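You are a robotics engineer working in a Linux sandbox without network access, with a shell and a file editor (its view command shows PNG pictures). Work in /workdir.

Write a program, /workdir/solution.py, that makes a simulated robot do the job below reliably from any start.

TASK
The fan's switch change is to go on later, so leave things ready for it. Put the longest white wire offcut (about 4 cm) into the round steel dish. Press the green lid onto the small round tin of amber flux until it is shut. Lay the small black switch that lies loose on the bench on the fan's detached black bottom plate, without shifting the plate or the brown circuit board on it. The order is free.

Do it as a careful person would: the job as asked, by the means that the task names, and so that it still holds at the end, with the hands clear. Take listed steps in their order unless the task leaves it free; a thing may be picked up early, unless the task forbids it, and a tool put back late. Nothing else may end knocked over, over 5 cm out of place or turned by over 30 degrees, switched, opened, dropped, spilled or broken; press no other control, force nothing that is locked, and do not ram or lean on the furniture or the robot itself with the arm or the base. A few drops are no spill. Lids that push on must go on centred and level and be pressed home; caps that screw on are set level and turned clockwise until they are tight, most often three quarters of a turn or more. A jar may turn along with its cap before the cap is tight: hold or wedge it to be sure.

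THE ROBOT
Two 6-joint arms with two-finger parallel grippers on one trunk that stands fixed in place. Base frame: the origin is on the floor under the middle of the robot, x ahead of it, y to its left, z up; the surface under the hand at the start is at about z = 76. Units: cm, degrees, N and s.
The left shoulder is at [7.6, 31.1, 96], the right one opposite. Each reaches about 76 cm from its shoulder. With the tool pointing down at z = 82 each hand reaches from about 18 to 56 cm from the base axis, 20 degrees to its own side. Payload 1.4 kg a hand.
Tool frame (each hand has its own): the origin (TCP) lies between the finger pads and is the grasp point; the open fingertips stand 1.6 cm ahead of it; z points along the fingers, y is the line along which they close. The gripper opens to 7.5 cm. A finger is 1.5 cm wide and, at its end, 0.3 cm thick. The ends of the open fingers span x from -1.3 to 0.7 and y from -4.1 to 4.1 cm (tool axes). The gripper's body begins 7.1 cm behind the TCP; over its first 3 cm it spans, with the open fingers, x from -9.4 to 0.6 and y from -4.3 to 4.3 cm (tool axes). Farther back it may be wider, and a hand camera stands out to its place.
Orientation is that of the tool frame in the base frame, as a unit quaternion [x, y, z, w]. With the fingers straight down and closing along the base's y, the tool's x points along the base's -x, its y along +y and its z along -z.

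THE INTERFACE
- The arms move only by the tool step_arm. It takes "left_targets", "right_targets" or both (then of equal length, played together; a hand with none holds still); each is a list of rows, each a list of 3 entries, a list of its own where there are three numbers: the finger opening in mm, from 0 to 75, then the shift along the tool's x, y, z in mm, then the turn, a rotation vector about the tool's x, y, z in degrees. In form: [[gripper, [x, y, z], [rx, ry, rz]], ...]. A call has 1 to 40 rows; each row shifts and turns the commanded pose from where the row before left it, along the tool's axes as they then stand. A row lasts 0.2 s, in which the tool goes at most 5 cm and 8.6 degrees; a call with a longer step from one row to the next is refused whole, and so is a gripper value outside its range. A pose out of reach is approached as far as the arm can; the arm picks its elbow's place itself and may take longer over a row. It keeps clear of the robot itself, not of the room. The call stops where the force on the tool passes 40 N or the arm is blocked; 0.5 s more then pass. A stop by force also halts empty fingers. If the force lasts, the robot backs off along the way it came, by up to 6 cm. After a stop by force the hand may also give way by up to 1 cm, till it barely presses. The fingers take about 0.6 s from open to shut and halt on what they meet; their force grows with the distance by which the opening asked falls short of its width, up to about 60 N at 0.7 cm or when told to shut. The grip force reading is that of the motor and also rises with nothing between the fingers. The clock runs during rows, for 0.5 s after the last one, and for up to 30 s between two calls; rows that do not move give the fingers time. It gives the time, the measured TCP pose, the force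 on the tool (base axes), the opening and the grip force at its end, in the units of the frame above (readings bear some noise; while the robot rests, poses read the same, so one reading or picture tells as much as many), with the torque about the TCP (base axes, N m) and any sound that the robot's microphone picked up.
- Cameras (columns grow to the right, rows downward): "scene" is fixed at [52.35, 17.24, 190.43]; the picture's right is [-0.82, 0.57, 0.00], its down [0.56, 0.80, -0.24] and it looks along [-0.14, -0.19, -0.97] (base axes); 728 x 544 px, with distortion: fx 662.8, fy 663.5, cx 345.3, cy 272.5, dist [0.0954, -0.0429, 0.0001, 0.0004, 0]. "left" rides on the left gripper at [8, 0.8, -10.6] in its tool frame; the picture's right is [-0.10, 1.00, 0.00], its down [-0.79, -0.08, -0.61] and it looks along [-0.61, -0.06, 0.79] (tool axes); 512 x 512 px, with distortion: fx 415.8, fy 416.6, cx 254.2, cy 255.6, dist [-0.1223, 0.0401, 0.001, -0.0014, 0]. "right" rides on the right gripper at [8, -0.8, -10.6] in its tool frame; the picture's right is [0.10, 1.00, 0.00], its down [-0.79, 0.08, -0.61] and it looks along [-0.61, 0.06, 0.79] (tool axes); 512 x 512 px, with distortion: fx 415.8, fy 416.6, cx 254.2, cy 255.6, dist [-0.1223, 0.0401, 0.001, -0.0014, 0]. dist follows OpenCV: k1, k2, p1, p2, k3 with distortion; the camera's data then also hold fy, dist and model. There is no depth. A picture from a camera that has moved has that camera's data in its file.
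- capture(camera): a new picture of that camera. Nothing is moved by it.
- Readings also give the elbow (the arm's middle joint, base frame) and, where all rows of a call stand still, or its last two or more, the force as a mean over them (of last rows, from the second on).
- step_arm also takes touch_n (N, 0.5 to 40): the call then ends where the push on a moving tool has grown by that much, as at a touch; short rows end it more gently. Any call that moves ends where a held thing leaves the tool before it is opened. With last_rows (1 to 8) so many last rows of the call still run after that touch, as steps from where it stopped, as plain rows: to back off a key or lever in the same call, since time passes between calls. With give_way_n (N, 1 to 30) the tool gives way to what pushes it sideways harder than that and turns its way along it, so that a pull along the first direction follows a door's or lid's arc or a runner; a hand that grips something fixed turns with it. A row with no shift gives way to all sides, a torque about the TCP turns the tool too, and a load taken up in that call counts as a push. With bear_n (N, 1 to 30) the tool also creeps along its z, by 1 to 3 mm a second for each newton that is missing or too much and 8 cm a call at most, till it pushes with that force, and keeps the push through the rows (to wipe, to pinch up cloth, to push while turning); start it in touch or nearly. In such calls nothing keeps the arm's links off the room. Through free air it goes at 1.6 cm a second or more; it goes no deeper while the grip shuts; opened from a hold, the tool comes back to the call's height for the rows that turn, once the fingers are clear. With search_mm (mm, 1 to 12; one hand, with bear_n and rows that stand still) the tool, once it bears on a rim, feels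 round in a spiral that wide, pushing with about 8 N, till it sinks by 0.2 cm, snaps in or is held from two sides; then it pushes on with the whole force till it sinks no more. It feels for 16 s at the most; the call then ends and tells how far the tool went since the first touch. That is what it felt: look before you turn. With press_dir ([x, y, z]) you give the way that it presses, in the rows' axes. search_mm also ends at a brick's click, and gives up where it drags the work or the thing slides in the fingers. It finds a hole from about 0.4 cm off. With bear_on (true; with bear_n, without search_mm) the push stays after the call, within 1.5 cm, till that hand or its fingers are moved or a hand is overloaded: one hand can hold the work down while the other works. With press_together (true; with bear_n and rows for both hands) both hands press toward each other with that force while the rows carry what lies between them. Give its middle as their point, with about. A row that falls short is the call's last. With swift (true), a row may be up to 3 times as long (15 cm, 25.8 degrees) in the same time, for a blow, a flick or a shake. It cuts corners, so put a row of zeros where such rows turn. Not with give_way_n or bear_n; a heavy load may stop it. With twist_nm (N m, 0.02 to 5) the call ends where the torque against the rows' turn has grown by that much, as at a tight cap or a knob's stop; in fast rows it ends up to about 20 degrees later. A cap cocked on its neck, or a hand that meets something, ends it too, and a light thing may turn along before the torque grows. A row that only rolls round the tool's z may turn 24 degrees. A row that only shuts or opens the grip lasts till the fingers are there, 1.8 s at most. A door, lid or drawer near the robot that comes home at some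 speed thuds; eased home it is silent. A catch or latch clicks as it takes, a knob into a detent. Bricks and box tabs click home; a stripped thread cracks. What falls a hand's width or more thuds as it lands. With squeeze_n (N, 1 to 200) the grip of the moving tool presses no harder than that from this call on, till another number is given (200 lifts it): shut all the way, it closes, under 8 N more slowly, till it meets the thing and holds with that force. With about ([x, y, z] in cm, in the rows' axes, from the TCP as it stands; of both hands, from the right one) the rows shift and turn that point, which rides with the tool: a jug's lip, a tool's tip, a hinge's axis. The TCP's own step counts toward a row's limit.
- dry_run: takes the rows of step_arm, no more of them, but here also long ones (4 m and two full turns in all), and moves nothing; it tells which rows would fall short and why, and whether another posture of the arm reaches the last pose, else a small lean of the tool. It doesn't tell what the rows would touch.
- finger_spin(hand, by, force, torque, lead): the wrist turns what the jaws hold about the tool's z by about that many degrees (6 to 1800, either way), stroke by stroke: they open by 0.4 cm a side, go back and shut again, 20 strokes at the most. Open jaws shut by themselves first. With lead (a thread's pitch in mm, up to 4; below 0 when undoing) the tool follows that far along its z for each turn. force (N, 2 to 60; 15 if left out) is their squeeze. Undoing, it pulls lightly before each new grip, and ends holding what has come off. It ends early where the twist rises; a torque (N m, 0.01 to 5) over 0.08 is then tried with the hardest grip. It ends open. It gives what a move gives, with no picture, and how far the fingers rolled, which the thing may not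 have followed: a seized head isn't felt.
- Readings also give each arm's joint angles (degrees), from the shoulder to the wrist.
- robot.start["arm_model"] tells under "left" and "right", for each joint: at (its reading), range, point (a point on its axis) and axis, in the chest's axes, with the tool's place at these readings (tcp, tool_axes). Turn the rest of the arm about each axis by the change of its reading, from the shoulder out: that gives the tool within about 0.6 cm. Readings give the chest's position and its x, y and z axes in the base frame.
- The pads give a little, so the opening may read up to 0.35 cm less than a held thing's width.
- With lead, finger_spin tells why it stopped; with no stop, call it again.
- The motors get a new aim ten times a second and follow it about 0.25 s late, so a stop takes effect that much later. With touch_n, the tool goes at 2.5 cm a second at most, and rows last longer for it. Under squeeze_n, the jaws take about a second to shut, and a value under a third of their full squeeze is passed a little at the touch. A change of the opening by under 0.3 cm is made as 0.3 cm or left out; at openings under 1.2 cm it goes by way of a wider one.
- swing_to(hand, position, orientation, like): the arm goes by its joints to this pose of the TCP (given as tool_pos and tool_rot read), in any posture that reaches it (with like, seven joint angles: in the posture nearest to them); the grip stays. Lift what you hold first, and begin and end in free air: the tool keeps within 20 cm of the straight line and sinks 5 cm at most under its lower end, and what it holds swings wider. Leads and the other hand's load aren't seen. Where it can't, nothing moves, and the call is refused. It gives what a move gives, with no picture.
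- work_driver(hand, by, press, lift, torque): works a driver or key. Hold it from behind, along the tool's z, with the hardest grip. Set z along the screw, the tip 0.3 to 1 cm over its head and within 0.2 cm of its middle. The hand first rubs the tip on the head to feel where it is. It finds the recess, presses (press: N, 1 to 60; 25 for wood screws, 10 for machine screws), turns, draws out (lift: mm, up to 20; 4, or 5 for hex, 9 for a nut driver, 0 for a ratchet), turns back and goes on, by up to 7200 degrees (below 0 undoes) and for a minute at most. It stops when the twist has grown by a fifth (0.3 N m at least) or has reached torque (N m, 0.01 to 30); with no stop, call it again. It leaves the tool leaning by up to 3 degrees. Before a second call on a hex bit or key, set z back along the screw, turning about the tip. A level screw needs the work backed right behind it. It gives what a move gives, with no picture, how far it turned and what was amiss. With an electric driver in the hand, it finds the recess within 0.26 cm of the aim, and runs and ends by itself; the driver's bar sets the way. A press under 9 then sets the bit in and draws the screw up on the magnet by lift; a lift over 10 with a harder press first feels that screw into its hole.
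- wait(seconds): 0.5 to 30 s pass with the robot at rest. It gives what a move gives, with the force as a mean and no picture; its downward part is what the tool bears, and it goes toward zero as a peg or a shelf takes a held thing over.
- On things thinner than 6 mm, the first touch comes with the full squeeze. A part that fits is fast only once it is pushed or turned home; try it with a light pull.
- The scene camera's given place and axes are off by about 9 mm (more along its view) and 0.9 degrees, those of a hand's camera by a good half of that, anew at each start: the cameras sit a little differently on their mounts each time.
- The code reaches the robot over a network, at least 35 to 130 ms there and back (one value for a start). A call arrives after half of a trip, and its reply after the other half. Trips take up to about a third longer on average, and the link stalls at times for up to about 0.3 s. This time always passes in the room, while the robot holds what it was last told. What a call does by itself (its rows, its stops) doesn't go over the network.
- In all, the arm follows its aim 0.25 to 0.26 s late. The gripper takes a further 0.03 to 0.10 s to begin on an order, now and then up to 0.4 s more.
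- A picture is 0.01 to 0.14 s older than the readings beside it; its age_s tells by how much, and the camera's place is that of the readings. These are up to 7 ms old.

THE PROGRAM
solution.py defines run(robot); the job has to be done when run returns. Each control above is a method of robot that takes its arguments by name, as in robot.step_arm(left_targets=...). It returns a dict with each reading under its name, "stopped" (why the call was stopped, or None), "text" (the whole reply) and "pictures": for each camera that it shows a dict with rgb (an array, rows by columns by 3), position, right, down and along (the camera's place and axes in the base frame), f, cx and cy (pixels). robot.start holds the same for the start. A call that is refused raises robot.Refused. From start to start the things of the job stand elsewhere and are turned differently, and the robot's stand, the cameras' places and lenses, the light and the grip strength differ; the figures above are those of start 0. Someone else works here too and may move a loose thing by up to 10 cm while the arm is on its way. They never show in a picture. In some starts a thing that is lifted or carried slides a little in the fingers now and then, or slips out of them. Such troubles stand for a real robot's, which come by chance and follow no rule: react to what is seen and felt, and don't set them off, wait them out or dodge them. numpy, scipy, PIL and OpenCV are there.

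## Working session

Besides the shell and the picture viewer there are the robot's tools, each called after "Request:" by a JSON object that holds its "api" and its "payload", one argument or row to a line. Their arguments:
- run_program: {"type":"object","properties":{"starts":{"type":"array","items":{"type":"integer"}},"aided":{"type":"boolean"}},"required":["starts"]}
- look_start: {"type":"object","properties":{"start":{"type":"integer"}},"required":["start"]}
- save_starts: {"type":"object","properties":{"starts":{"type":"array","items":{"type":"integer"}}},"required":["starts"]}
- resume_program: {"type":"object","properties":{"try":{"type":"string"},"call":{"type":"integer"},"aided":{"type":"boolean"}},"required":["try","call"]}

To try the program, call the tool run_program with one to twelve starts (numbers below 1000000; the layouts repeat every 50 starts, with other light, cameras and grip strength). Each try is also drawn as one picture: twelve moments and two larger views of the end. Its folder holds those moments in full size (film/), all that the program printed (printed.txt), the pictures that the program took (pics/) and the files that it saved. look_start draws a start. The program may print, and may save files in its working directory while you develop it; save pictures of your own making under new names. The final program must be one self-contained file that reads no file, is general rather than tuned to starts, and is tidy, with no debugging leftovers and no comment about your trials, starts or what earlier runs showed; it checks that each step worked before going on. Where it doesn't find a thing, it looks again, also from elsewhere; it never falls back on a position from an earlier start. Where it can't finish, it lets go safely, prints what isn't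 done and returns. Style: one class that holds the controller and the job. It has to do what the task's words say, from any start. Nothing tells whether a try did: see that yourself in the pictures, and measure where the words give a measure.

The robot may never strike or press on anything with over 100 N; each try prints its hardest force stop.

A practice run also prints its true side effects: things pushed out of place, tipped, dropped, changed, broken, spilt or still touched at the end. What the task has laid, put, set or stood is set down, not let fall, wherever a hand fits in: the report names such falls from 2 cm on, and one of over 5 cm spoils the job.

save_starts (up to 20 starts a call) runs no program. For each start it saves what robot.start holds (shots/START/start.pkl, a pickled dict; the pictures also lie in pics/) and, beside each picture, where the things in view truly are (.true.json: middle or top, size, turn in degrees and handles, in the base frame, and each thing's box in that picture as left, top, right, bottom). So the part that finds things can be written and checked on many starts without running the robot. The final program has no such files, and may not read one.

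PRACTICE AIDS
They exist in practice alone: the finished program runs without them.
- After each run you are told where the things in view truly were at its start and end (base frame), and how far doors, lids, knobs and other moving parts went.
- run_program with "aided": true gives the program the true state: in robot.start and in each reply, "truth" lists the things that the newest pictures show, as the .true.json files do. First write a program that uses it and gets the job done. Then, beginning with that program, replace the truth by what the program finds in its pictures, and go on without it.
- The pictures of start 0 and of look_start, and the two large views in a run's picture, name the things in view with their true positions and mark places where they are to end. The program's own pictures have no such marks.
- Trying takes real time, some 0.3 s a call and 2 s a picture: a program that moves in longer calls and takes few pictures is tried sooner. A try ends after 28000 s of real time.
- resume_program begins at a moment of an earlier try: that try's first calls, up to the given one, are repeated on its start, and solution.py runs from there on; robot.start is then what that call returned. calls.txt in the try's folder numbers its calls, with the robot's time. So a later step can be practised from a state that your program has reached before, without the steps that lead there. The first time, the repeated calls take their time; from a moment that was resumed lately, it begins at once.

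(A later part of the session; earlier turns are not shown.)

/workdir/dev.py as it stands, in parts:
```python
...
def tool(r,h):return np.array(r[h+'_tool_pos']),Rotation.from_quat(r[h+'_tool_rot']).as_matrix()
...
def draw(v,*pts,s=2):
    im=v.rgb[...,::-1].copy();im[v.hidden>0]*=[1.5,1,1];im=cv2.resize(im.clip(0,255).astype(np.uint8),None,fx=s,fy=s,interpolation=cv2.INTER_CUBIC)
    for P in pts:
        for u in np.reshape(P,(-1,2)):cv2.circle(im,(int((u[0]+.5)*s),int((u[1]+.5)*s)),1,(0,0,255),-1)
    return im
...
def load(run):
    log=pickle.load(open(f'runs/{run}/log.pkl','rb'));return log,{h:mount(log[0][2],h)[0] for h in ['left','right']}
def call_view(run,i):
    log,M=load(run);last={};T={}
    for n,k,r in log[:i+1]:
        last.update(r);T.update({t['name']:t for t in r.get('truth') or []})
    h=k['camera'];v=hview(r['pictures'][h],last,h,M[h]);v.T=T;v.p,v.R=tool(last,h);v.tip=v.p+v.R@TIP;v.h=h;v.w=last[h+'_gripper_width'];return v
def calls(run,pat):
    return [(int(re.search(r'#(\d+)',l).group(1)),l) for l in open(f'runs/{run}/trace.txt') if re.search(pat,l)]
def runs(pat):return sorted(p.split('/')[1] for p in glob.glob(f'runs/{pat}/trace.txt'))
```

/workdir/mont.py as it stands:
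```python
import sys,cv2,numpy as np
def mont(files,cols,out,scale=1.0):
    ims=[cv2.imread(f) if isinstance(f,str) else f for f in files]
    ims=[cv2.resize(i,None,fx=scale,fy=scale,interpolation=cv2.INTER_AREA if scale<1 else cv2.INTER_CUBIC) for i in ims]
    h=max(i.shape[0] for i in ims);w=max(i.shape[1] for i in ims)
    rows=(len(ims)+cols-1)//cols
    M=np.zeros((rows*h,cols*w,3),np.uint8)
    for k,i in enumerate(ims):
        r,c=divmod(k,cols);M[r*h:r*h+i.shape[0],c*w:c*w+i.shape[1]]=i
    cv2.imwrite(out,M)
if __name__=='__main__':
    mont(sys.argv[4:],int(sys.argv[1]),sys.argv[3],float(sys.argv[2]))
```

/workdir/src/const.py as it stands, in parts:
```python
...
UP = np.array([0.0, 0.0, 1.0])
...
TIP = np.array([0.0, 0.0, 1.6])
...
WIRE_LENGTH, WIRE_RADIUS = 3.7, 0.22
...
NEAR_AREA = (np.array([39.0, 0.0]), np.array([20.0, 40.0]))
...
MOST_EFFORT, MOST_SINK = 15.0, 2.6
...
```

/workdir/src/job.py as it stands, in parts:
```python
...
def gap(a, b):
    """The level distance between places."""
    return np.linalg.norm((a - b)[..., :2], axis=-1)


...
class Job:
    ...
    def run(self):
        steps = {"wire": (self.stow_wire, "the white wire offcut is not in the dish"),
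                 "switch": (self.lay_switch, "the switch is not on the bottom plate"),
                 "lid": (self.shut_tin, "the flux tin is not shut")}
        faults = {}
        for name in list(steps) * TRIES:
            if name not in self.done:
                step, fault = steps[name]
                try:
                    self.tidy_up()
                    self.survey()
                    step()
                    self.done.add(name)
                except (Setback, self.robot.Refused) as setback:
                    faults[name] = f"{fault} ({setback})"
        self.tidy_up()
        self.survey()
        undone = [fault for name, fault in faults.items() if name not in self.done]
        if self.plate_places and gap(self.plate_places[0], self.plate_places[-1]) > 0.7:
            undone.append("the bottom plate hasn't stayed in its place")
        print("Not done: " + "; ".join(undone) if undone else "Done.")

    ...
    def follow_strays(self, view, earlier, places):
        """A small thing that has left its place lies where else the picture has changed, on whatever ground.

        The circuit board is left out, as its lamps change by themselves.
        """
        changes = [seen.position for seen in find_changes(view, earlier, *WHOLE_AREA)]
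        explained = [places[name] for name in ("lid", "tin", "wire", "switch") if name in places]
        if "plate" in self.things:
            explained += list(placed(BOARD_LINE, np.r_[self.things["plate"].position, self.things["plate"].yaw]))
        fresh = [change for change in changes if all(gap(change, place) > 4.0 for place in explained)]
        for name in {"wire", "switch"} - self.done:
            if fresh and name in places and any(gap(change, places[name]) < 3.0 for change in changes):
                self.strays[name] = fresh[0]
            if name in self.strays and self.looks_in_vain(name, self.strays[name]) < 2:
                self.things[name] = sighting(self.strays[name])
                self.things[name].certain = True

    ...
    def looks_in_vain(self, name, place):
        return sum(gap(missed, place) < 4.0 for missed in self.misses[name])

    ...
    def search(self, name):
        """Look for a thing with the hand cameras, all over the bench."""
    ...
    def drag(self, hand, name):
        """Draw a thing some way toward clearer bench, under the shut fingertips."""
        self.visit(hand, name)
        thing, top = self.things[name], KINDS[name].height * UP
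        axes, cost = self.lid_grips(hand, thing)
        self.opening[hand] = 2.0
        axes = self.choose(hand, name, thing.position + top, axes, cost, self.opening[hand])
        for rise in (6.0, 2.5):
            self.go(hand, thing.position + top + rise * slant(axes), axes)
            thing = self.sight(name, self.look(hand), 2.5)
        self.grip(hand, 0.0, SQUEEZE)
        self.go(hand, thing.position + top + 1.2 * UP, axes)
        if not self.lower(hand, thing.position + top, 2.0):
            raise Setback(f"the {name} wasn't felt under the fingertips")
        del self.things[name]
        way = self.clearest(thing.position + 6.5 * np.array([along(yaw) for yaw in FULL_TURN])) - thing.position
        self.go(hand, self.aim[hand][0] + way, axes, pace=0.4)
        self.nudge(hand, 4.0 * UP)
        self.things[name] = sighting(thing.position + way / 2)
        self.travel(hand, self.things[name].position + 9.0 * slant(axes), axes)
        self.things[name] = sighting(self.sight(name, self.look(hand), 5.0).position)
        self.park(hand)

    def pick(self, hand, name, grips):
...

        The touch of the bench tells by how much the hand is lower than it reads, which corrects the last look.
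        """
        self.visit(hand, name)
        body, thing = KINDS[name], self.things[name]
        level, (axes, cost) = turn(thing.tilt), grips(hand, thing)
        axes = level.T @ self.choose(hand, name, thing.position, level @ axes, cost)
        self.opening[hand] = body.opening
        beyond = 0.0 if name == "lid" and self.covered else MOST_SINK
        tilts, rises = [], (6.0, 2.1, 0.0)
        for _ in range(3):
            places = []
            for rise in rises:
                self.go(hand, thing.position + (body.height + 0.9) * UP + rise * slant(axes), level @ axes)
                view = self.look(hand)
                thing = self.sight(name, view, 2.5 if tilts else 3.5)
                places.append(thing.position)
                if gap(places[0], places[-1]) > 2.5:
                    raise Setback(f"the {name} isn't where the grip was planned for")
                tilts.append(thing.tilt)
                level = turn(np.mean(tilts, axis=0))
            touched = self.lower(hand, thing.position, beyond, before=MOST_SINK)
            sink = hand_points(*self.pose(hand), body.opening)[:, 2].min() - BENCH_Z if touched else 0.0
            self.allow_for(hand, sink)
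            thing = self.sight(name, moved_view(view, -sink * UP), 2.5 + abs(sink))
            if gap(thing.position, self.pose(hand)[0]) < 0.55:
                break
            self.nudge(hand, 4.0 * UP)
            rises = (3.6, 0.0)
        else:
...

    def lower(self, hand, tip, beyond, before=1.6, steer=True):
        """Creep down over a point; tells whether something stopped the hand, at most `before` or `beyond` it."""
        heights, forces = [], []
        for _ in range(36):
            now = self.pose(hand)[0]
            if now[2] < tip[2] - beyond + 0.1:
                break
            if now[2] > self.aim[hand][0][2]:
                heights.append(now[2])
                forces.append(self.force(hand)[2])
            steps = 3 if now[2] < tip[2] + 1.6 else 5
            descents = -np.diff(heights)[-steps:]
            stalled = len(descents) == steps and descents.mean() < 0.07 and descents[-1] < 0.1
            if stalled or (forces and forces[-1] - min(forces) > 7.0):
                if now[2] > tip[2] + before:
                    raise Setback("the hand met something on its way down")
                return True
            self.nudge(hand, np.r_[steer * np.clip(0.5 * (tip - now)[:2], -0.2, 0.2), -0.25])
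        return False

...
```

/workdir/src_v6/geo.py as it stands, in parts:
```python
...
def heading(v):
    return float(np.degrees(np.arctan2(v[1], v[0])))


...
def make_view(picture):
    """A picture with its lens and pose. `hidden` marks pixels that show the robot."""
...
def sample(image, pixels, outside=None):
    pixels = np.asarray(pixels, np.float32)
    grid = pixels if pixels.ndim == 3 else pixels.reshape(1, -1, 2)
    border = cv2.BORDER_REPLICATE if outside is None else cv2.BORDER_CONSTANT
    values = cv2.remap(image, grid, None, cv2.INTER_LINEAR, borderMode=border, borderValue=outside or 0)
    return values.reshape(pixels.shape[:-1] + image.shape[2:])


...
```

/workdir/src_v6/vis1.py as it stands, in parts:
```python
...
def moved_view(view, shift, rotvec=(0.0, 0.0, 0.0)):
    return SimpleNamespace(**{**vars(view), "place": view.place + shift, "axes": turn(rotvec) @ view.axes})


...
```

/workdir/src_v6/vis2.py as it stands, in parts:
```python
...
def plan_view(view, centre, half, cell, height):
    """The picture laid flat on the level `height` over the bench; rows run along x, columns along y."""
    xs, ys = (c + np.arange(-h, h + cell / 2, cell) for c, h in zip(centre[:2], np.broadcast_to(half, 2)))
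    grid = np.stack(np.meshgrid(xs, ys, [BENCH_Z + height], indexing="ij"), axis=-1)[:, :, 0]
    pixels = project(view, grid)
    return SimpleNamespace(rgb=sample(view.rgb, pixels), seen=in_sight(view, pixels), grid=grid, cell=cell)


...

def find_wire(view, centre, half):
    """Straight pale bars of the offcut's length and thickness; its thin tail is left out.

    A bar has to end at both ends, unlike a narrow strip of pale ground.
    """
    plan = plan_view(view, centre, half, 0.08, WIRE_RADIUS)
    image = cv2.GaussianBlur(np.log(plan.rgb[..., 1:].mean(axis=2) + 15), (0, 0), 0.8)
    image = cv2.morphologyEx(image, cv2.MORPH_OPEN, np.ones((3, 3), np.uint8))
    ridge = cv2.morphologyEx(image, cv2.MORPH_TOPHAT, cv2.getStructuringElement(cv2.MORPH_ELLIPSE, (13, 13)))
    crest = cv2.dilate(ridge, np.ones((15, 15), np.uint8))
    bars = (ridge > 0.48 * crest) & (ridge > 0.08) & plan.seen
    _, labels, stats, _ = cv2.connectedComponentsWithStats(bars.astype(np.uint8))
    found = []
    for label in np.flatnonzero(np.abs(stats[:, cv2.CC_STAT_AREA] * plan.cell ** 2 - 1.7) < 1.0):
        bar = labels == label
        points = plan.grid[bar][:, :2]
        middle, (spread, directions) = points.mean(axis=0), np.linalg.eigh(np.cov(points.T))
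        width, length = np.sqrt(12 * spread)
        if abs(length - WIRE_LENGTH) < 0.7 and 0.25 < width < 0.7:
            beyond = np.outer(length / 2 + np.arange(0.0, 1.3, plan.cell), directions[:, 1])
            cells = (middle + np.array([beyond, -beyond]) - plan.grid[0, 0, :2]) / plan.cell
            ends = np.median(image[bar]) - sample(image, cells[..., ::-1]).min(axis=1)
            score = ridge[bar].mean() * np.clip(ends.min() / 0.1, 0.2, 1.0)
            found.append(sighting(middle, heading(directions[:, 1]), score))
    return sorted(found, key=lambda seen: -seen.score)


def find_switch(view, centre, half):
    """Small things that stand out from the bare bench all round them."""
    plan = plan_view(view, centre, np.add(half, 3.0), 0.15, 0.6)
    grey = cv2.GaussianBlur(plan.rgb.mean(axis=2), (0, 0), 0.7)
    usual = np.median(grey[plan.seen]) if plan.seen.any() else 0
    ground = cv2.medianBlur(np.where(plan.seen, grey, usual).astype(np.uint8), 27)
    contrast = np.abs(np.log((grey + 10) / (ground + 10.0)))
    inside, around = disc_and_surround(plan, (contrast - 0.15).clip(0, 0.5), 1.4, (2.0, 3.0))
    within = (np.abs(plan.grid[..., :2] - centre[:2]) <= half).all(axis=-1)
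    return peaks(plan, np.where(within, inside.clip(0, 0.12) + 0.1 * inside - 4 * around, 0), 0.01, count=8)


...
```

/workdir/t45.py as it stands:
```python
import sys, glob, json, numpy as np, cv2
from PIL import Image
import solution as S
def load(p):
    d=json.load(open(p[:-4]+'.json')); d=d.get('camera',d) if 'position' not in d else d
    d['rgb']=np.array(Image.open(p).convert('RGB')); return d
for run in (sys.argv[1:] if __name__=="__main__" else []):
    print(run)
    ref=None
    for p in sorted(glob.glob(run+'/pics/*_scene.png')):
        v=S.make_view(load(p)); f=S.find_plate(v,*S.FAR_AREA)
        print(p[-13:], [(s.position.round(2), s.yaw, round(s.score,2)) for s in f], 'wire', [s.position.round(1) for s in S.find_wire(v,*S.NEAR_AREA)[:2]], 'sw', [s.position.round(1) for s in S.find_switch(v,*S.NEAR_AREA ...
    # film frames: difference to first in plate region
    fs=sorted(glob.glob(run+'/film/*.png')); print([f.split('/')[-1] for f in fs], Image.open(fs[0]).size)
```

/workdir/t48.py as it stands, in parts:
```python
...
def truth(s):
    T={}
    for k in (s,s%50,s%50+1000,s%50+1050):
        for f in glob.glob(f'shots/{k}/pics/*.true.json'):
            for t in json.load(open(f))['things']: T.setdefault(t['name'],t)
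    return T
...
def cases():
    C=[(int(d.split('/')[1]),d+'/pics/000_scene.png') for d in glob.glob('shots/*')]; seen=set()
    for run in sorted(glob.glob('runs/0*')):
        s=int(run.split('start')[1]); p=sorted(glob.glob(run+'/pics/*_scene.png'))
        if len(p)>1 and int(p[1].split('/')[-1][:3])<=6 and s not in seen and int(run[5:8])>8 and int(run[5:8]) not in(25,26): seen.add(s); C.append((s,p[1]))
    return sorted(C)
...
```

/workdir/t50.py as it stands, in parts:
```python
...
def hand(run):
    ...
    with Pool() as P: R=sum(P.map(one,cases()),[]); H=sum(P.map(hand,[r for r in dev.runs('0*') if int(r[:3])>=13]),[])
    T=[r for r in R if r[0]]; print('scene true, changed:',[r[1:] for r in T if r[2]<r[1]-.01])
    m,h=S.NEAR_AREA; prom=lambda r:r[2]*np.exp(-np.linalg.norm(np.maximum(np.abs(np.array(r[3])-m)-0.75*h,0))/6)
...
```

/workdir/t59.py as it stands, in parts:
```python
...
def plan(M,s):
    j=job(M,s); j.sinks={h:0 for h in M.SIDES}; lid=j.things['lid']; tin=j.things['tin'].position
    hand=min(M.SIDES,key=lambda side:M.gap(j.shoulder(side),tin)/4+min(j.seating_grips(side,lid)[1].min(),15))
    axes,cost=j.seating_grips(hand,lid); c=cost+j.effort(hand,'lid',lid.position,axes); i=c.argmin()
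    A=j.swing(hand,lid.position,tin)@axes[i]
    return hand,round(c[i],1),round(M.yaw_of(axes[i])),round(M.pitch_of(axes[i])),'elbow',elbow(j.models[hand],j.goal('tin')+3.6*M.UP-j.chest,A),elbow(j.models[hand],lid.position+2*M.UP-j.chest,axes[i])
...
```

```bash
cd /workdir && cat > t61.py <<'EOF'
from dev import *
import sys
def vec(s): return np.array([float(x) for x in s.split()])
for run in sys.argv[1:]:
    log=pickle.load(open(f'runs/{run}/log.pkl','rb'))
    for i,l in calls(run,r' lower .* 1\.[25]0 -> '):
        if not re.search(r'1\.20 ->|w 0\.0',l): continue
        h=re.search(r'lower (\w+)',l)[1]; tgt=vec(re.search(r'\[([^\]]*)\]',l)[1]); lag=float(re.search(r'lag (\S+)',l)[1])
        zs=[];j=i
        while log[j][0]=='step_arm' and len(log[j][1][h+'_targets'])==1 and len(zs)<18:
            p,R=tool(log[j][2],h); zs.append(((p+R@TIP)[2]-tgt[2],log[j][2][h+'_wrist_force'][2])); j-=1
        zs=np.array(zs[::-1]); print(run,i,l[-40:].strip()); print('  z',zs[:,0]); print('  lag',zs[:,0]-(zs[-1,0]-lag+0.25*np.arange(len(zs))[::-1])); print('  F',zs[:,1],np.array(log[i][2][h+'_joint angles']))
EOF
python3 t61.py 024_start7 021_start57 023_start157 038_start0
```

```text
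024_start7 196 .78 F 1.8 TRUE lid-tin [0.  0.  2.7] t1
  z [1.76 1.51 1.37 1.37 1.36]
  lag [0.33 0.34 0.45 0.7  0.94]
  F [1.7 2.1 1.9 2.3 1.8] [ 51.2   2.    0.  143.9  12.3  78.5 -31.7]
024_start7 212 F 9.8 TRUE lid-tin [-0.2  0.2  1.1] t10
  z [1.85 1.61 1.38 1.16 0.9  0.56 0.41 0.31 0.3 ]
  lag [0.9  0.91 0.93 0.96 0.95 0.86 0.96 1.11 1.35]
  F [2.3 2.  1.4 2.6 2.  2.1 3.2 4.  9.8] [ 51.4   4.    0.  144.1   9.8  78.5 -31.6]
021_start57 284 2.18  7.14 79.73] lag 2.05 w 5.84 F 2.1
  z [1.7  1.51 1.4  1.41 1.4 ]
  lag [1.35 1.41 1.55 1.81 2.05]
  F [2.9 2.3 2.8 1.7 2.1] [ 56.   10.1   0.  134.   22.9  84.9 -31.1]
021_start57 305 2.25  6.98 79.09] lag 2.59 w 0.00 F 9.3
  z [3.03 2.76 2.38 2.14 1.81 1.62 1.4  1.12 0.89 0.63 0.33 0.31 0.3  0.29]
  lag [2.08 2.06 1.93 1.94 1.86 1.92 1.95 1.92 1.94 1.93 1.88 2.11 2.35 2.59]
  F [1.2 3.2 1.3 2.6 1.9 2.6 2.6 1.9 1.2 1.5 1.3 3.3 6.7 9.3] [ 56.   11.4   0.  134.3  21.2  84.8 -31. ]
023_start157 96 2.25  7.35 79.65] lag 1.07 w 5.74 F 1.4
  z [1.81 1.55 1.55 1.55 1.55]
  lag [0.33 0.32 0.57 0.82 1.07]
  F [2.3 2.  1.9 1.8 1.4] [ 56.3  14.4   0.  128.6  28.2  89.4 -15. ]
023_start157 114 2.43  6.92 78.38] lag 1.65 w 0.00 F 8.9
  z [1.97 1.78 1.48 1.3  1.   0.74 0.53 0.23 0.18 0.15 0.1 ]
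  lag [1.02 1.08 1.03 1.1  1.05 1.04 1.08 1.03 1.23 1.45 1.65]
  F [1.8 2.6 2.1 1.6 2.1 1.4 2.  1.9 3.6 6.4 8.9] [ 56.3  17.2   0.  128.5  25.4  89.2 -14.8]
038_start0 165 sink 1.84 TRUE lid-tin [0.1 0.  1.4] t1
  z [1.8  1.65 1.34 1.07 0.79 0.54 0.26 0.04 0.02 0.   0.02]
  lag [0.43 0.53 0.47 0.45 0.42 0.42 0.39 0.42 0.65 0.88 1.15]
  F [1.4 1.8 1.9 0.8 1.4 1.  2.1 1.7 1.9 3.4 5.6] [61.9 43.2  0.  87.9 49.2 89.8 -0.1]
038_start0 184 sink 1.84 TRUE lid-tin [0.  0.  0.8] t0
  z [ 1.3   1.18  0.86  0.63  0.37  0.18  0.   -0.03 -0.31 -0.34 -0.35 -0.4 ]
  lag [0.42 0.55 0.48 0.5  0.49 0.55 0.62 0.84 0.81 1.03 1.27 1.47]
  F [2.2 1.9 0.8 1.  1.9 1.2 1.4 2.4 3.2 4.3 5.6 5.9] [62.  42.4  0.  88.5 48.4 89.8 -0.2]
```

```bash
cd /workdir && cat > t62.py <<'EOF'
from dev import *
from multiprocessing import Pool
def vec(s): return np.array([float(x) for x in s.split()])
def one(run):
    out=[]
    try: log=pickle.load(open(f'runs/{run}/log.pkl','rb'))
    except Exception: return out
    for i,l in calls(run,r' lower .* -> True'):
        h=re.search(r'lower (\w+)',l)[1]; tgt=vec(re.search(r'\[([^\]]*)\]',l)[1]); lag=float(re.search(r'lag (\S+)',l)[1]); tip=vec(re.search(r'tip \[([^\]]*)\]',l)[1])
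        zs=[];j=i
        while log[j][0]=='step_arm' and len(log[j][1].get(h+'_targets',[]))==1 and len(zs)<30:
            p,R=tool(log[j][2],h); zs.append(((p+R@TIP)[2],log[j][2][h+'_wrist_force'][2])); j-=1
        zs=np.array(zs[::-1]); lags=zs[:,0]-(zs[-1,0]-lag+0.25*np.arange(len(zs))[::-1]); F=zs[lags>0,1]
        if len(F)<2: continue
        out.append((F[-1]-np.median(F[:-2] if len(F)>2 else F[:1]),F[-1]-F[-4:][0],tip[2]-tgt[2],lag,float(re.search(r' w (\S+)',l)[1]),run,i,F[-6:]))
    return out
if __name__=='__main__':
    with Pool() as P: R=sum(P.map(one,[r for r in runs('0*') if int(r[:3])>=15 and not r.startswith('038')]),[])
    pickle.dump(R,open('low.pkl','wb'))
    A=np.array([r[:4] for r in R]); print(len(R)); print(np.percentile(A,[0,2,5,10,25,50,90],axis=0))
    for r in sorted(R,key=lambda r:r[0])[:32]: print(np.array(r[:5]),*r[5:])
EOF
python3 t62.py
```

```text
687
[[-0.85 -1.8  -1.06  0.43]
 [ 0.75  0.57 -0.67  0.73]
 [ 1.53  1.2  -0.51  0.84]
 [ 2.15  1.8  -0.21  0.91]
 [ 2.8   2.6   0.03  1.06]
 [ 3.7   3.4   0.18  1.23]
 [ 6.1   5.7   0.68  1.53]]
[-0.85 -0.6   0.65  0.73  5.71] 026_start107 120 [0.6 2.1 2.  2.4 1.6 1.4]
[-0.7  -0.2   1.4   2.05  5.84] 021_start57 284 [2.9 2.3 2.8 1.7 2.1]
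[-0.6  -0.6   1.55  1.07  5.74] 023_start157 96 [2.3 2.  1.9 1.8 1.4]
[-0.5   0.3   1.17  1.95  0.81] 020_start32 333 [5.8 6.  4.7 5.5 5.3 5. ]
[-0.5  -1.8   1.31  0.81  5.85] 025_start107 143 [2.6 3.9 2.4 1.2 2.1]
[-0.1  -0.3   1.36  0.94  5.78] 024_start7 196 [1.7 2.1 1.9 2.3 1.8]
[-0.1  -0.4   0.3   1.55  1.33] 036_start195 88 [0.8 2.4 2.6 2.4 3.7 2.2]
[ 0.05  2.1  -0.53  1.18  1.96] 019_start33 312 [2.3 2.1 2.6 5.  3.8 4.7]
[0.2  0.5  0.39 1.39 1.29] 024_start5 308 [2.2 2.  1.4 2.  2.1 1.9]
[0.2  0.2  1.1  1.61 1.33] 018_start39 85 [2.  0.8 2.5 3.5 4.1 2.7]
[0.45 0.2  0.17 1.54 0.78] 019_start31 178 [0.6 4.  2.  1.8 5.2 2.2]
[0.5  0.1  0.79 1.59 0.88] 016_start27 184 [1.2 1.4 2.7 2.6 1.4 2.8]
[ 0.5  -0.8   0.39  0.84  1.99] 018_start65 19 [1.  1.5 2.8 2.4 0.9 2. ]
[ 0.5  -1.    0.98  0.94  7.46] 021_start57 109 [1.6 0.5 2.  0.5 0.5 1. ]
[0.85 1.1  0.62 1.82 2.11] 020_start32 144 [3.9 4.4 3.9 5.8 5.7 5. ]
[0.9  0.9  0.42 1.43 1.33] 025_start107 86 [2.4 2.1 2.4 3.1 4.2 3.3]
[0.95 0.6  1.02 1.29 0.32] 016_start27 141 [1.5 2.  2.7 3.1 3.2 3.3]
[1.05 0.9  0.33 1.03 1.94] 023_start112 20 [0.  1.2 1.4 2.3 2.3 2.3]
[1.2  0.8  0.65 1.22 1.33] 018_start65 216 [0.5 1.7 2.3 2.4 2.8 3.1]
[1.2  1.9  0.46 1.41 1.34] 021_start56 52 [1.5 2.2 0.8 1.9 4.2 2.7]
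[1.2  0.9  0.48 1.85 1.33] 037_start92 274 [1.9 1.6 2.2 2.4 3.8 3.1]
[1.25 1.3  0.11 0.92 0.  ] 019_start33 253 [0.9 1.8 1.7 1.8 4.1 3. ]
[1.3  2.4  0.12 1.36 7.49] 021_start57 137 [1.8 1.1 0.6 0.9 1.6 3. ]
[1.3  1.3  1.36 1.31 2.05] 020_start32 366 [1.7 3.6 4.3 3.9 4.9]
[1.35 1.2  0.28 1.55 0.88] 017_start27 178 [1.4 1.6 2.3 3.  2.5 3.5]
[1.35 1.2  0.68 1.35 1.31] 027_start64 102 [1.5 2.3 2.5 2.7 3.2 3.7]
[1.4  2.1  0.63 1.49 1.14] 019_start30 176 [0.9 2.  0.8 2.  2.6 2.9]
[1.4  2.3  0.3  1.28 7.49] 023_start157 77 [1.7 1.4 0.5 2.4 3.  2.8]
[1.4  2.8  0.3  1.25 2.01] 036_start195 21 [2.1 2.  0.6 2.4 3.6 3.4]
[1.4  2.4  0.21 1.43 1.32] 036_start32 89 [2.1 3.3 1.3 2.4 2.9 3.7]
[ 1.45  1.3  -0.21  0.67  5.84] 015_start27 275 [ 0.5 -0.5  0.8  1.7  2.6  2.1]
[1.45 1.7  0.26 1.06 0.  ] 016_start27 90 [1.4 1.  0.9 1.3 2.5 2.6]
```

```bash
cd /workdir && python3 - <<'EOF'
p='src/job.py'; s=open(p).read()
def rep(a,b,n=1):
    global s
    assert s.count(a)==n,(a,s.count(a)); s=s.replace(a,b)
rep('''    def lower(self, hand, tip, beyond, before=1.6, steer=True):
        """Creep down over a point; tells whether something stopped the hand, at most `before` or `beyond` it."""
''','''    def lower(self, hand, tip, doubt, steer=True):
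        """Creep down to a point whose height is known to within `doubt`; tells whether something stopped the hand.

        A joint may stick for a few steps, so a short stall counts only if the push has grown with it.
        """
''')
rep('tip[2] - beyond + 0.1','tip[2] - doubt + 0.1')
rep('''            steps = 3 if now[2] < tip[2] + 1.6 else 5
''','''            steps = 3 if len(forces) > 2 and forces[-1] > np.median(forces[:-2]) + 1.5 else 5
''')
rep('tip[2] + before:','tip[2] + max(doubt, 1.6):')
rep('''        beyond = 0.0 if name == "lid" and self.covered else MOST_SINK
''','')
rep('self.lower(hand, thing.position, beyond, before=MOST_SINK)','self.lower(hand, thing.position, 0.0 if name == "lid" and self.covered else MOST_SINK)')
rep('self.lower(hand, thing.position + top, 2.0)','self.lower(hand, thing.position + top, MOST_SINK)')
rep('''            if name in self.strays and self.looks_in_vain(name, self.strays[name]) < 2:
''','''            if name in self.strays and self.looks_in_vain(name, self.strays[name]) >= 2:
                del self.strays[name]
            if name in self.strays:
''')
open(p,'w').write(s)
EOF
cat > t63.py <<'EOF'
from dev import *
from multiprocessing import Pool
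import inspect
cv2.setNumThreads(1)
src=open('src/vis2.py').read(); a=src.index('def find_wire'); b=src.index('def find_switch')
f=src[a:b].replace('def find_wire','def find_bars').replace('abs(length - WIRE_LENGTH) < 0.7 and 0.25 < width < 0.7','1.2 < length < 6 and width < 0.9').replace('- 1.7) < 1.0','- 2.2) < 1.9').replace('heading(directions[:, 1]), score))','heading(directions[:, 1]), score)); found[-1].m=(length,width,bar.sum()*plan.cell**2)')
exec(f)
def one(run):
    out=[]
    try: L=open(f'runs/{run}/trace.txt').read().split('\n'); log,_=load(run)
    except Exception: return out
    for i,l in calls(run,r'choose \w+ wire \[.* 85\.'):
        pos=np.array([float(x) for x in re.search(r'\[([^\]]*)\]',l)[1].split()]); pos[2]=76
        j=next((k for k in range(i+1,min(i+6,len(log))) if log[k][0]=='capture'),None)
        if j is None or log[j][1]['camera']=='scene': continue
        v=call_view(run,j)
        if run.startswith('038'): v=moved_view(v,1.9*UP)
        ok=[m for x in L if (m:=re.search(r'#%d sight wire view \S+ -> \[([^\]]*)\]'%j,x))]
        t=np.array([float(x) for x in ok[0][1].split()]) if ok else np.array(v.T['white wire offcut']['centre']) if 'white wire offcut' in v.T else None
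        for s in find_bars(v,pos,11.3):
            if s.score>0.3: out.append((t is not None and gap(s.position,t)<(1 if ok else 3.5),np.array(s.m),round(s.score,2),run,j,s.position[:2].round(1)))
    return out
if __name__=='__main__':
    with Pool() as P: R=sum(P.map(one,[r for r in runs('0*') if int(r[:3])>=15]),[])
    T=np.array([r[1] for r in R if r[0] and not r[3].startswith('038')]); print(len(T)); print(np.percentile(T,[0,3,10,50,90,97,100],axis=0))
    for r in R:
        if r[0] and r[3].startswith('038'): print(*r)
    print('false')
    for r in sorted([r for r in R if not r[0] and r[1][0]>2.5 and r[1][1]>0.2],key=lambda r:r[1][0]): print(*r[1:])
EOF
python3 t63.py
```

```text
188
[[1.73 0.35 0.75]
 [3.58 0.38 1.34]
 [3.62 0.39 1.46]
 [3.74 0.42 1.59]
 [3.9  0.45 1.72]
 [3.98 0.51 2.  ]
 [4.59 0.54 2.06]]
True [4.12 0.44 1.81] 0.75 038_start0 6 [39.8 16.8]
True [4.2  0.43 1.79] 0.73 038_start0 8 [39.7 18.8]
True [4.36 0.59 2.59] 0.75 038_start112 6 [46.6 -1.3]
True [4.17 0.45 1.88] 0.84 038_start112 8 [44.7  2.1]
True [4.3  0.42 1.82] 0.6 038_start112 189 [36.5 -4.8]
True [4.5  0.45 1.91] 0.47 038_start45 6 [50.7  4.1]
True [4.36 0.5  2.12] 0.45 038_start45 153 [51.  4.]
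false
[2.51 0.52 1.25] 0.42 038_start112 8 [49.2 -9.6]
[2.51 0.37 0.94] 0.69 016_start27 113 [49.5 14.8]
[2.53 0.37 0.93] 0.37 019_start33 413 [42.6 18.1]
[2.54 0.44 1.08] 0.48 019_start33 322 [58.5 12.7]
[2.56 0.29 0.68] 0.36 023_start68 8 [51.5 22. ]
[2.6  0.28 0.7 ] 0.35 038_start19 186 [59.9 21.9]
[2.61 0.41 1.08] 0.36 017_start27 8 [54.1 26.6]
[2.61 0.37 0.86] 0.32 019_start30 304 [36.5  1.7]
[2.64 0.32 0.77] 0.57 019_start31 8 [44.9  5.2]
[2.65 0.49 1.26] 0.35 020_start30 8 [49.5 -3.5]
[2.65 0.32 0.76] 0.43 021_start56 140 [50.8 28. ]
[2.67 0.56 1.42] 0.56 019_start32 8 [51.7 37.6]
[2.77 0.54 0.9 ] 0.31 038_start45 153 [57.6 16. ]
[2.79 0.32 0.86] 0.34 036_start19 8 [57.2 21.9]
[2.83 0.3  0.79] 0.33 038_start19 211 [60.1 22. ]
[2.86 0.86 1.7 ] 0.51 016_start23 6 [52.  -3.7]
[2.89 0.86 1.78] 0.51 024_start23 6 [52.1 -3.7]
[3.07 0.35 1.01] 0.39 020_start32 410 [49.2 27.4]
[3.08 0.6  1.7 ] 0.47 037_start32 8 [51.9 37.7]
[3.16 0.31 0.95] 0.32 019_start33 8 [49.8 -8.6]
[3.23 0.3  0.98] 0.35 016_start33 8 [49.9 -8.6]
[3.27 0.88 1.69] 0.58 023_start62 6 [52.  -8.9]
[3.3  0.31 1.  ] 0.36 020_start33 8 [49.9 -8.6]
[3.31 0.33 0.97] 0.33 024_start19 8 [56.  21.5]
[3.35 0.69 1.8 ] 0.34 024_start23 233 [54.1 -2.1]
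[3.42 0.6  2.04] 0.42 020_start32 342 [67.6 21.2]
[3.43 0.44 1.32] 0.32 019_start33 273 [38.9 18. ]
[3.43 0.59 1.42] 0.34 020_start32 357 [64.7 24.9]
[3.46 0.52 1.69] 0.51 017_start26 238 [65.4 18.5]
[3.5  0.83 2.15] 0.46 016_start33 6 [50.7 -7.5]
[3.51 0.82 2.18] 0.37 020_start33 6 [50.7 -7.4]
[3.51 0.82 2.21] 0.51 019_start33 6 [50.7 -7.4]
[3.59 0.32 0.97] 0.32 024_start5 6 [56.2 29.1]
[3.64 0.33 0.99] 0.31 021_start55 6 [56.5 29.4]
[3.68 0.44 1.32] 0.31 020_start32 458 [61.3 26.2]
[3.68 0.42 1.55] 0.62 023_start50 140 [40.3 25.5]
[3.72 0.36 1.34] 0.81 019_start30 129 [50.2 18.8]
[3.74 0.42 1.58] 0.64 021_start56 138 [42.8 32.7]
[3.77 0.45 1.68] 0.75 020_start34 83 [38.6 11.1]
[3.79 0.44 1.65] 0.78 027_start63 151 [41.   2.4]
[3.82 0.43 1.64] 0.63 021_start59 140 [40.7 12.9]
[3.85 0.68 2.51] 0.42 020_start32 458 [65.9 20.5]
[3.87 0.54 1.24] 0.42 038_start19 217 [57.2 -7.9]
[3.94 0.35 1.04] 0.3 017_start29 6 [50.6 27.4]
[4.04 0.43 1.75] 0.64 020_start34 245 [50.8 13.9]
[4.13 0.33 1.06] 0.32 015_start29 6 [50.7 27.5]
[4.18 0.63 1.25] 0.41 038_start19 192 [57.1 -8. ]
[4.28 0.5  1.49] 0.6 019_start33 273 [48.4 20.8]
[4.34 0.54 2.35] 0.85 038_start112 187 [38.7 -5.1]
[4.46 0.73 1.97] 0.41 036_start195 6 [57.  -4.1]
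[4.6  0.63 1.75] 0.4 019_start33 320 [59.9 20.1]
[4.8  0.72 1.95] 0.39 036_start195 8 [55.5 -4.5]
[4.86 0.67 1.84] 0.38 019_start33 339 [60.3 20.6]
[4.86 0.57 1.25] 0.35 024_start19 6 [57.7 22.3]
[5.3  0.44 1.83] 0.37 036_start45 8 [56.7 -4.1]
[5.38 0.72 2.03] 0.34 019_start33 271 [60.4 21.1]
```

```bash
cd /workdir && cat > t64.py <<'EOF'
from t63 import *
ims=[]
for run,i,s in(('038_start19',6,1.9),('038_start19',186,1.9),('036_start19',6,0)):
    v=moved_view(call_view(run,i),s*UP); print(v.tip,[(b.position[:2].round(1),np.round(b.m,2),round(b.score,2)) for b in find_bars(v,np.array([51.5,13.2,76]),8.85)])
    pl=plan_view(v,np.array([51.5,13.2,76]),8.85,0.035,0.22); im=pl.rgb[::-1,::-1,::-1].copy(); im[~pl.seen[::-1,::-1]]*=[1.5,1,1]
    ims+= [draw(v,s=1),cv2.resize(im.clip(0,255).astype(np.uint8),(512,512))]
cv2.imwrite('v/a.png',np.vstack([np.hstack(ims[0::2]),np.hstack(ims[1::2])]))
EOF
python3 t64.py
```

```text
[47.68 14.65 83.65] [(array([53.8, 11.1]), array([4.18, 0.47, 1.97]), 0.17), (array([59.5,  7.5]), array([1.21, 0.52, 0.62]), 0.11), (array([58.1, 19.1]), array([1.64, 0.44, 0.74]), 0.08), (array([56.5,  8.4]), array([2.11, 0.65, 1.26]), 0.05), (array([56. , 20.3]), array([4.1 , 0.59, 1.97]), 0.03)]
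[49.03 13.49 83.76] [(array([59.9, 21.4]), array([1.36, 0.29, 0.39]), 0.33), (array([53.5, 11.2]), array([4.19, 0.47, 1.97]), 0.19), (array([57.6, 19.3]), array([1.49, 0.46, 0.7 ]), 0.07), (array([56.2,  8.6]), array([2.11, 0.64, 1.24]), 0.05), (array([55.8, 20.1]), array([4.3 , 0.52, 1.96]), 0.03)]
[47.63 14.66 85.54] [(array([52., 12.]), array([3.76, 0.43, 1.61]), 0.62), (array([57.6, 21.3]), array([1.71, 0.28, 0.45]), 0.25), (array([58.6, 18.3]), array([2.25, 0.44, 0.64]), 0.11), (array([55.8, 19.1]), array([1.33, 0.43, 0.58]), 0.08), (array([54.5,  9.6]), array([1.93, 0.6 , 1.03]), 0.06), (array([57.3,  5.5]), array([1.22, 0.28, 0.32]), 0.06), (array([59.5, 16. ]), array([2.31, 0.6 , 1.09]), 0.05), (array([54.1, 20.9]), array([2.46, 0.56, 1.32]), 0.04), (array([54.1, 17.9]), array([3.21, 0.34, 0.92]), 0.03)]
```

View /workdir/v/a.png

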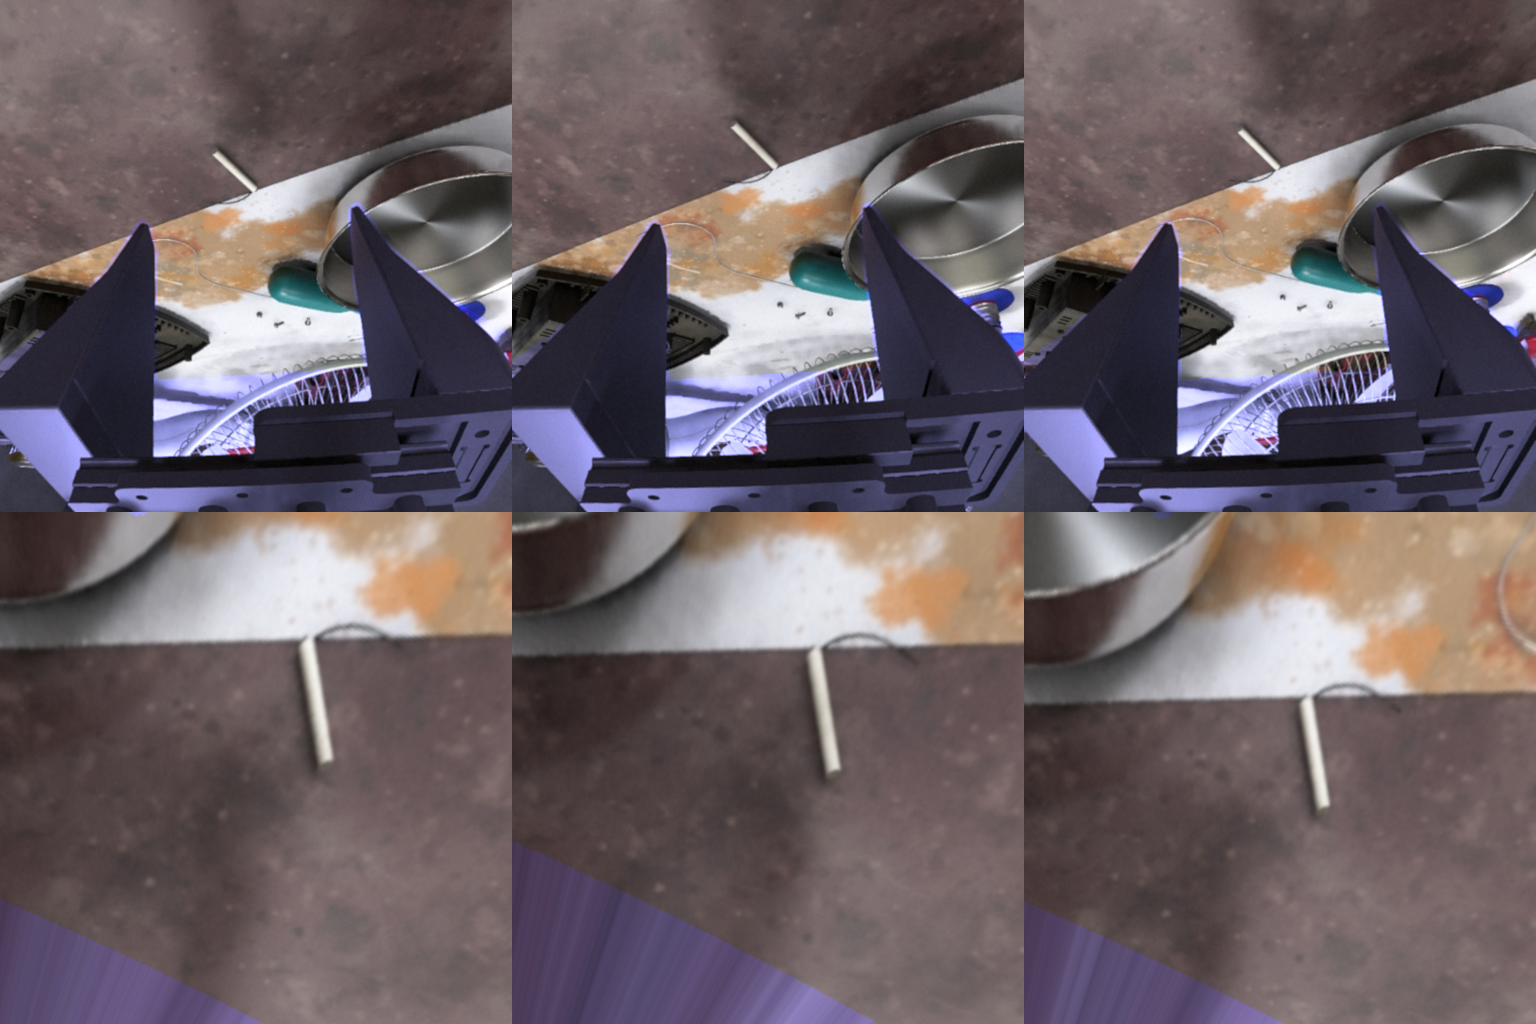

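```bash
cd /workdir && cat > t65.py <<'EOF'
from dev import *
from multiprocessing import Pool
from t45 import load as loadpic
from t48 import truth, cases
cv2.setNumThreads(1)
def bars(view, centre, half):
    plan = plan_view(view, centre, half, 0.08, WIRE_RADIUS)
    image = cv2.GaussianBlur(np.log(plan.rgb[..., 1:].mean(axis=2) + 15), (0, 0), 0.8)
    image = cv2.morphologyEx(image, cv2.MORPH_OPEN, np.ones((3, 3), np.uint8))
    ridge = cv2.morphologyEx(image, cv2.MORPH_TOPHAT, cv2.getStructuringElement(cv2.MORPH_ELLIPSE, (13, 13)))
    crest = cv2.dilate(ridge, np.ones((15, 15), np.uint8))
    B = (ridge > 0.48 * crest) & (ridge > 0.08) & plan.seen
    _, labels, stats, _ = cv2.connectedComponentsWithStats(B.astype(np.uint8))
    found = []
    for label in np.flatnonzero(np.abs(stats[:, cv2.CC_STAT_AREA] * plan.cell ** 2 - 1.8) < 1.1):
        bar = labels == label
        points = plan.grid[bar][:, :2]
        middle, (spread, directions) = points.mean(axis=0), np.linalg.eigh(np.cov(points.T))
        width, length = np.sqrt(12 * spread)
        if 3.0 < length < 4.8 and 0.25 < width < 0.7:
            beyond = np.outer(length / 2 + np.arange(0.0, 1.3, plan.cell), directions[:, 1])
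            cells = (middle + np.array([beyond, -beyond]) - plan.grid[0, 0, :2]) / plan.cell
            ends = np.median(image[bar]) - sample(image, cells[..., ::-1]).min(axis=1)
            u=(points-middle)@directions[:,1]; n=np.histogram(u,np.linspace(-.4,.4,5)*length)[0]; m=np.histogram(u,np.linspace(-.4,.4,5)*length,weights=np.exp(image[bar]))[0]
            V=np.outer(np.arange(-3,3.01,.08),directions[:,1])[:,None]+np.outer(np.arange(-1.6,1.61,.08),directions[:,0])[None]+middle
            crop=sample(plan.rgb,((V-plan.grid[0,0,:2])/plan.cell)[...,::-1])
            found.append(dict(p=middle,l=length,w=width,s=ridge[bar].mean(),end=ends.min(),even=n.min()/n.max(),mass=m.min()/m.max(),fill=len(u)*.0064/length/width,crop=crop))
    return found
def scene(c):
    s,p=c; v=make_view(loadpic(p)); tr=np.array(truth(s)['white wire offcut']['centre'])
    return [dict(b,true=np.hypot(*(b['p']-tr[:2]))<5,src=p,cam='scene') for b in bars(v,*NEAR_AREA) if b['s']>.2]
def hand(run):
    out=[]
    try: log=pickle.load(open(f'runs/{run}/log.pkl','rb')); C=calls(run,r'choose \w+ wire \[.* 85\.')
    except Exception: return out
    for i,l in C:
        pos=np.array([float(x) for x in re.search(r'\[([^\]]*)\]',l)[1].split()]); pos[2]=76
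        j=next((k for k in range(i+1,min(i+6,len(log))) if log[k][0]=='capture'),None)
        if j is None or log[j][1]['camera']=='scene': continue
        v=call_view(run,j)
        if run.startswith('038'): v=moved_view(v,1.9*UP)
        out+=[dict(b,true=None,src=f'{run}#{j}',cam='hand') for b in bars(v,pos,11.3) if b['s']>.27]
    return out
if __name__=='__main__':
    with Pool() as P: R=sum(P.map(scene,cases()),[])+sum(P.map(hand,[r for r in runs('0*') if int(r[:3])>=15]),[])
    R+=[dict(b,true=False,src='WEDGE',cam='hand') for b in bars(make_view(loadpic('runs/028_start45/pics/008_left.png')),np.array([48,-11.7,76]),9) if b['s']>.27]
    pickle.dump(R,open('bars.pkl','wb')); print(len(R))
EOF
python3 t65.py; cat > t66.py <<'EOF'
import pickle,numpy as np,cv2
R=pickle.load(open('bars.pkl','rb'))
def tile(b):
    im=cv2.resize(b['crop'][...,::-1].clip(0,255).astype(np.uint8),None,fx=1.7,fy=1.7,interpolation=cv2.INTER_CUBIC); im=np.vstack([im,np.zeros((40,im.shape[1],3),np.uint8)])
    for k,t in enumerate(('s%.2f l%.1f'%(b['s'],b['l']),'e%.2f'%b['end'],'v%.2f m%.2f'%(b['even'],b['mass']))): cv2.putText(im,t,(0,im.shape[0]-29+12*k),0,.33,(0,255,0) if b['true'] else (255,255,255) if b['true'] is None else (80,80,255),1)
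    return np.pad(im,((0,2),(0,3),(0,0)))
S=[b for b in R if b['cam']=='scene']; H=[b for b in R if b['cam']=='hand']
for n,L in(('scene true',[b for b in S if b['true']]),('scene false',[b for b in S if not b['true']]),('hand',H)):
    print(n,len(L)); print(np.percentile([[b[k] for k in('s','l','end','even','mass','fill')] for b in L],[0,3,10,50,90,100],axis=0).round(2))
rows=[sorted([b for b in S if b['true']],key=lambda b:b['mass'])[:20],sorted([b for b in S if not b['true']],key=lambda b:-b['s'])[:20],sorted([b for b in S if not b['true']],key=lambda b:-b['s'])[20:40],sorted(H,key=lambda b:b['mass'])[:20],sorted(H,key=lambda b:b['mass'])[20:40],sorted(H,key=lambda b:b['end'])[:20]]
T=[np.hstack([tile(b) for b in r]) for r in rows if r]; w=max(t.shape[1] for t in T)
cv2.imwrite('v/a.png',np.vstack([np.pad(t,((0,0),(0,w-t.shape[1]),(0,0))) for t in T]))
print([(round(b['even'],2),round(b['mass'],2),round(b['s'],2)) for b in R if b['src']=='WEDGE'])
EOF
python3 t66.py
```

```text
1095
scene true 240
[[ 0.24  3.03 -0.18  0.69  0.7   0.5 ]
 [ 0.34  3.57  0.5   0.81  0.81  0.98]
 [ 0.49  3.62  0.54  0.87  0.85  0.99]
 [ 0.59  3.71  0.63  0.93  0.92  1.  ]
 [ 0.66  3.79  0.71  0.97  0.96  1.01]
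 [ 0.73  4.4   0.98  1.    0.99  1.03]]
scene false 604
[[ 0.2   3.   -0.47  0.24  0.2   0.45]
 [ 0.21  3.05 -0.28  0.5   0.42  0.55]
 [ 0.22  3.13 -0.1   0.56  0.5   0.73]
 [ 0.28  3.37  0.21  0.76  0.73  0.94]
 [ 0.47  4.23  0.54  0.89  0.87  0.99]
 [ 0.8   4.79  1.28  1.    0.98  1.03]]
hand 251
[[ 0.27  3.07 -0.7   0.44  0.45  0.48]
 [ 0.3   3.28 -0.12  0.66  0.6   0.71]
 [ 0.36  3.58  0.08  0.78  0.74  0.91]
 [ 0.69  3.75  0.67  0.93  0.93  1.  ]
 [ 0.82  4.11  0.85  0.96  0.97  1.01]
 [ 0.89  4.73  1.28  1.    0.99  1.03]]
[(np.float64(0.64), np.float32(0.59), np.float32(0.42))]
```

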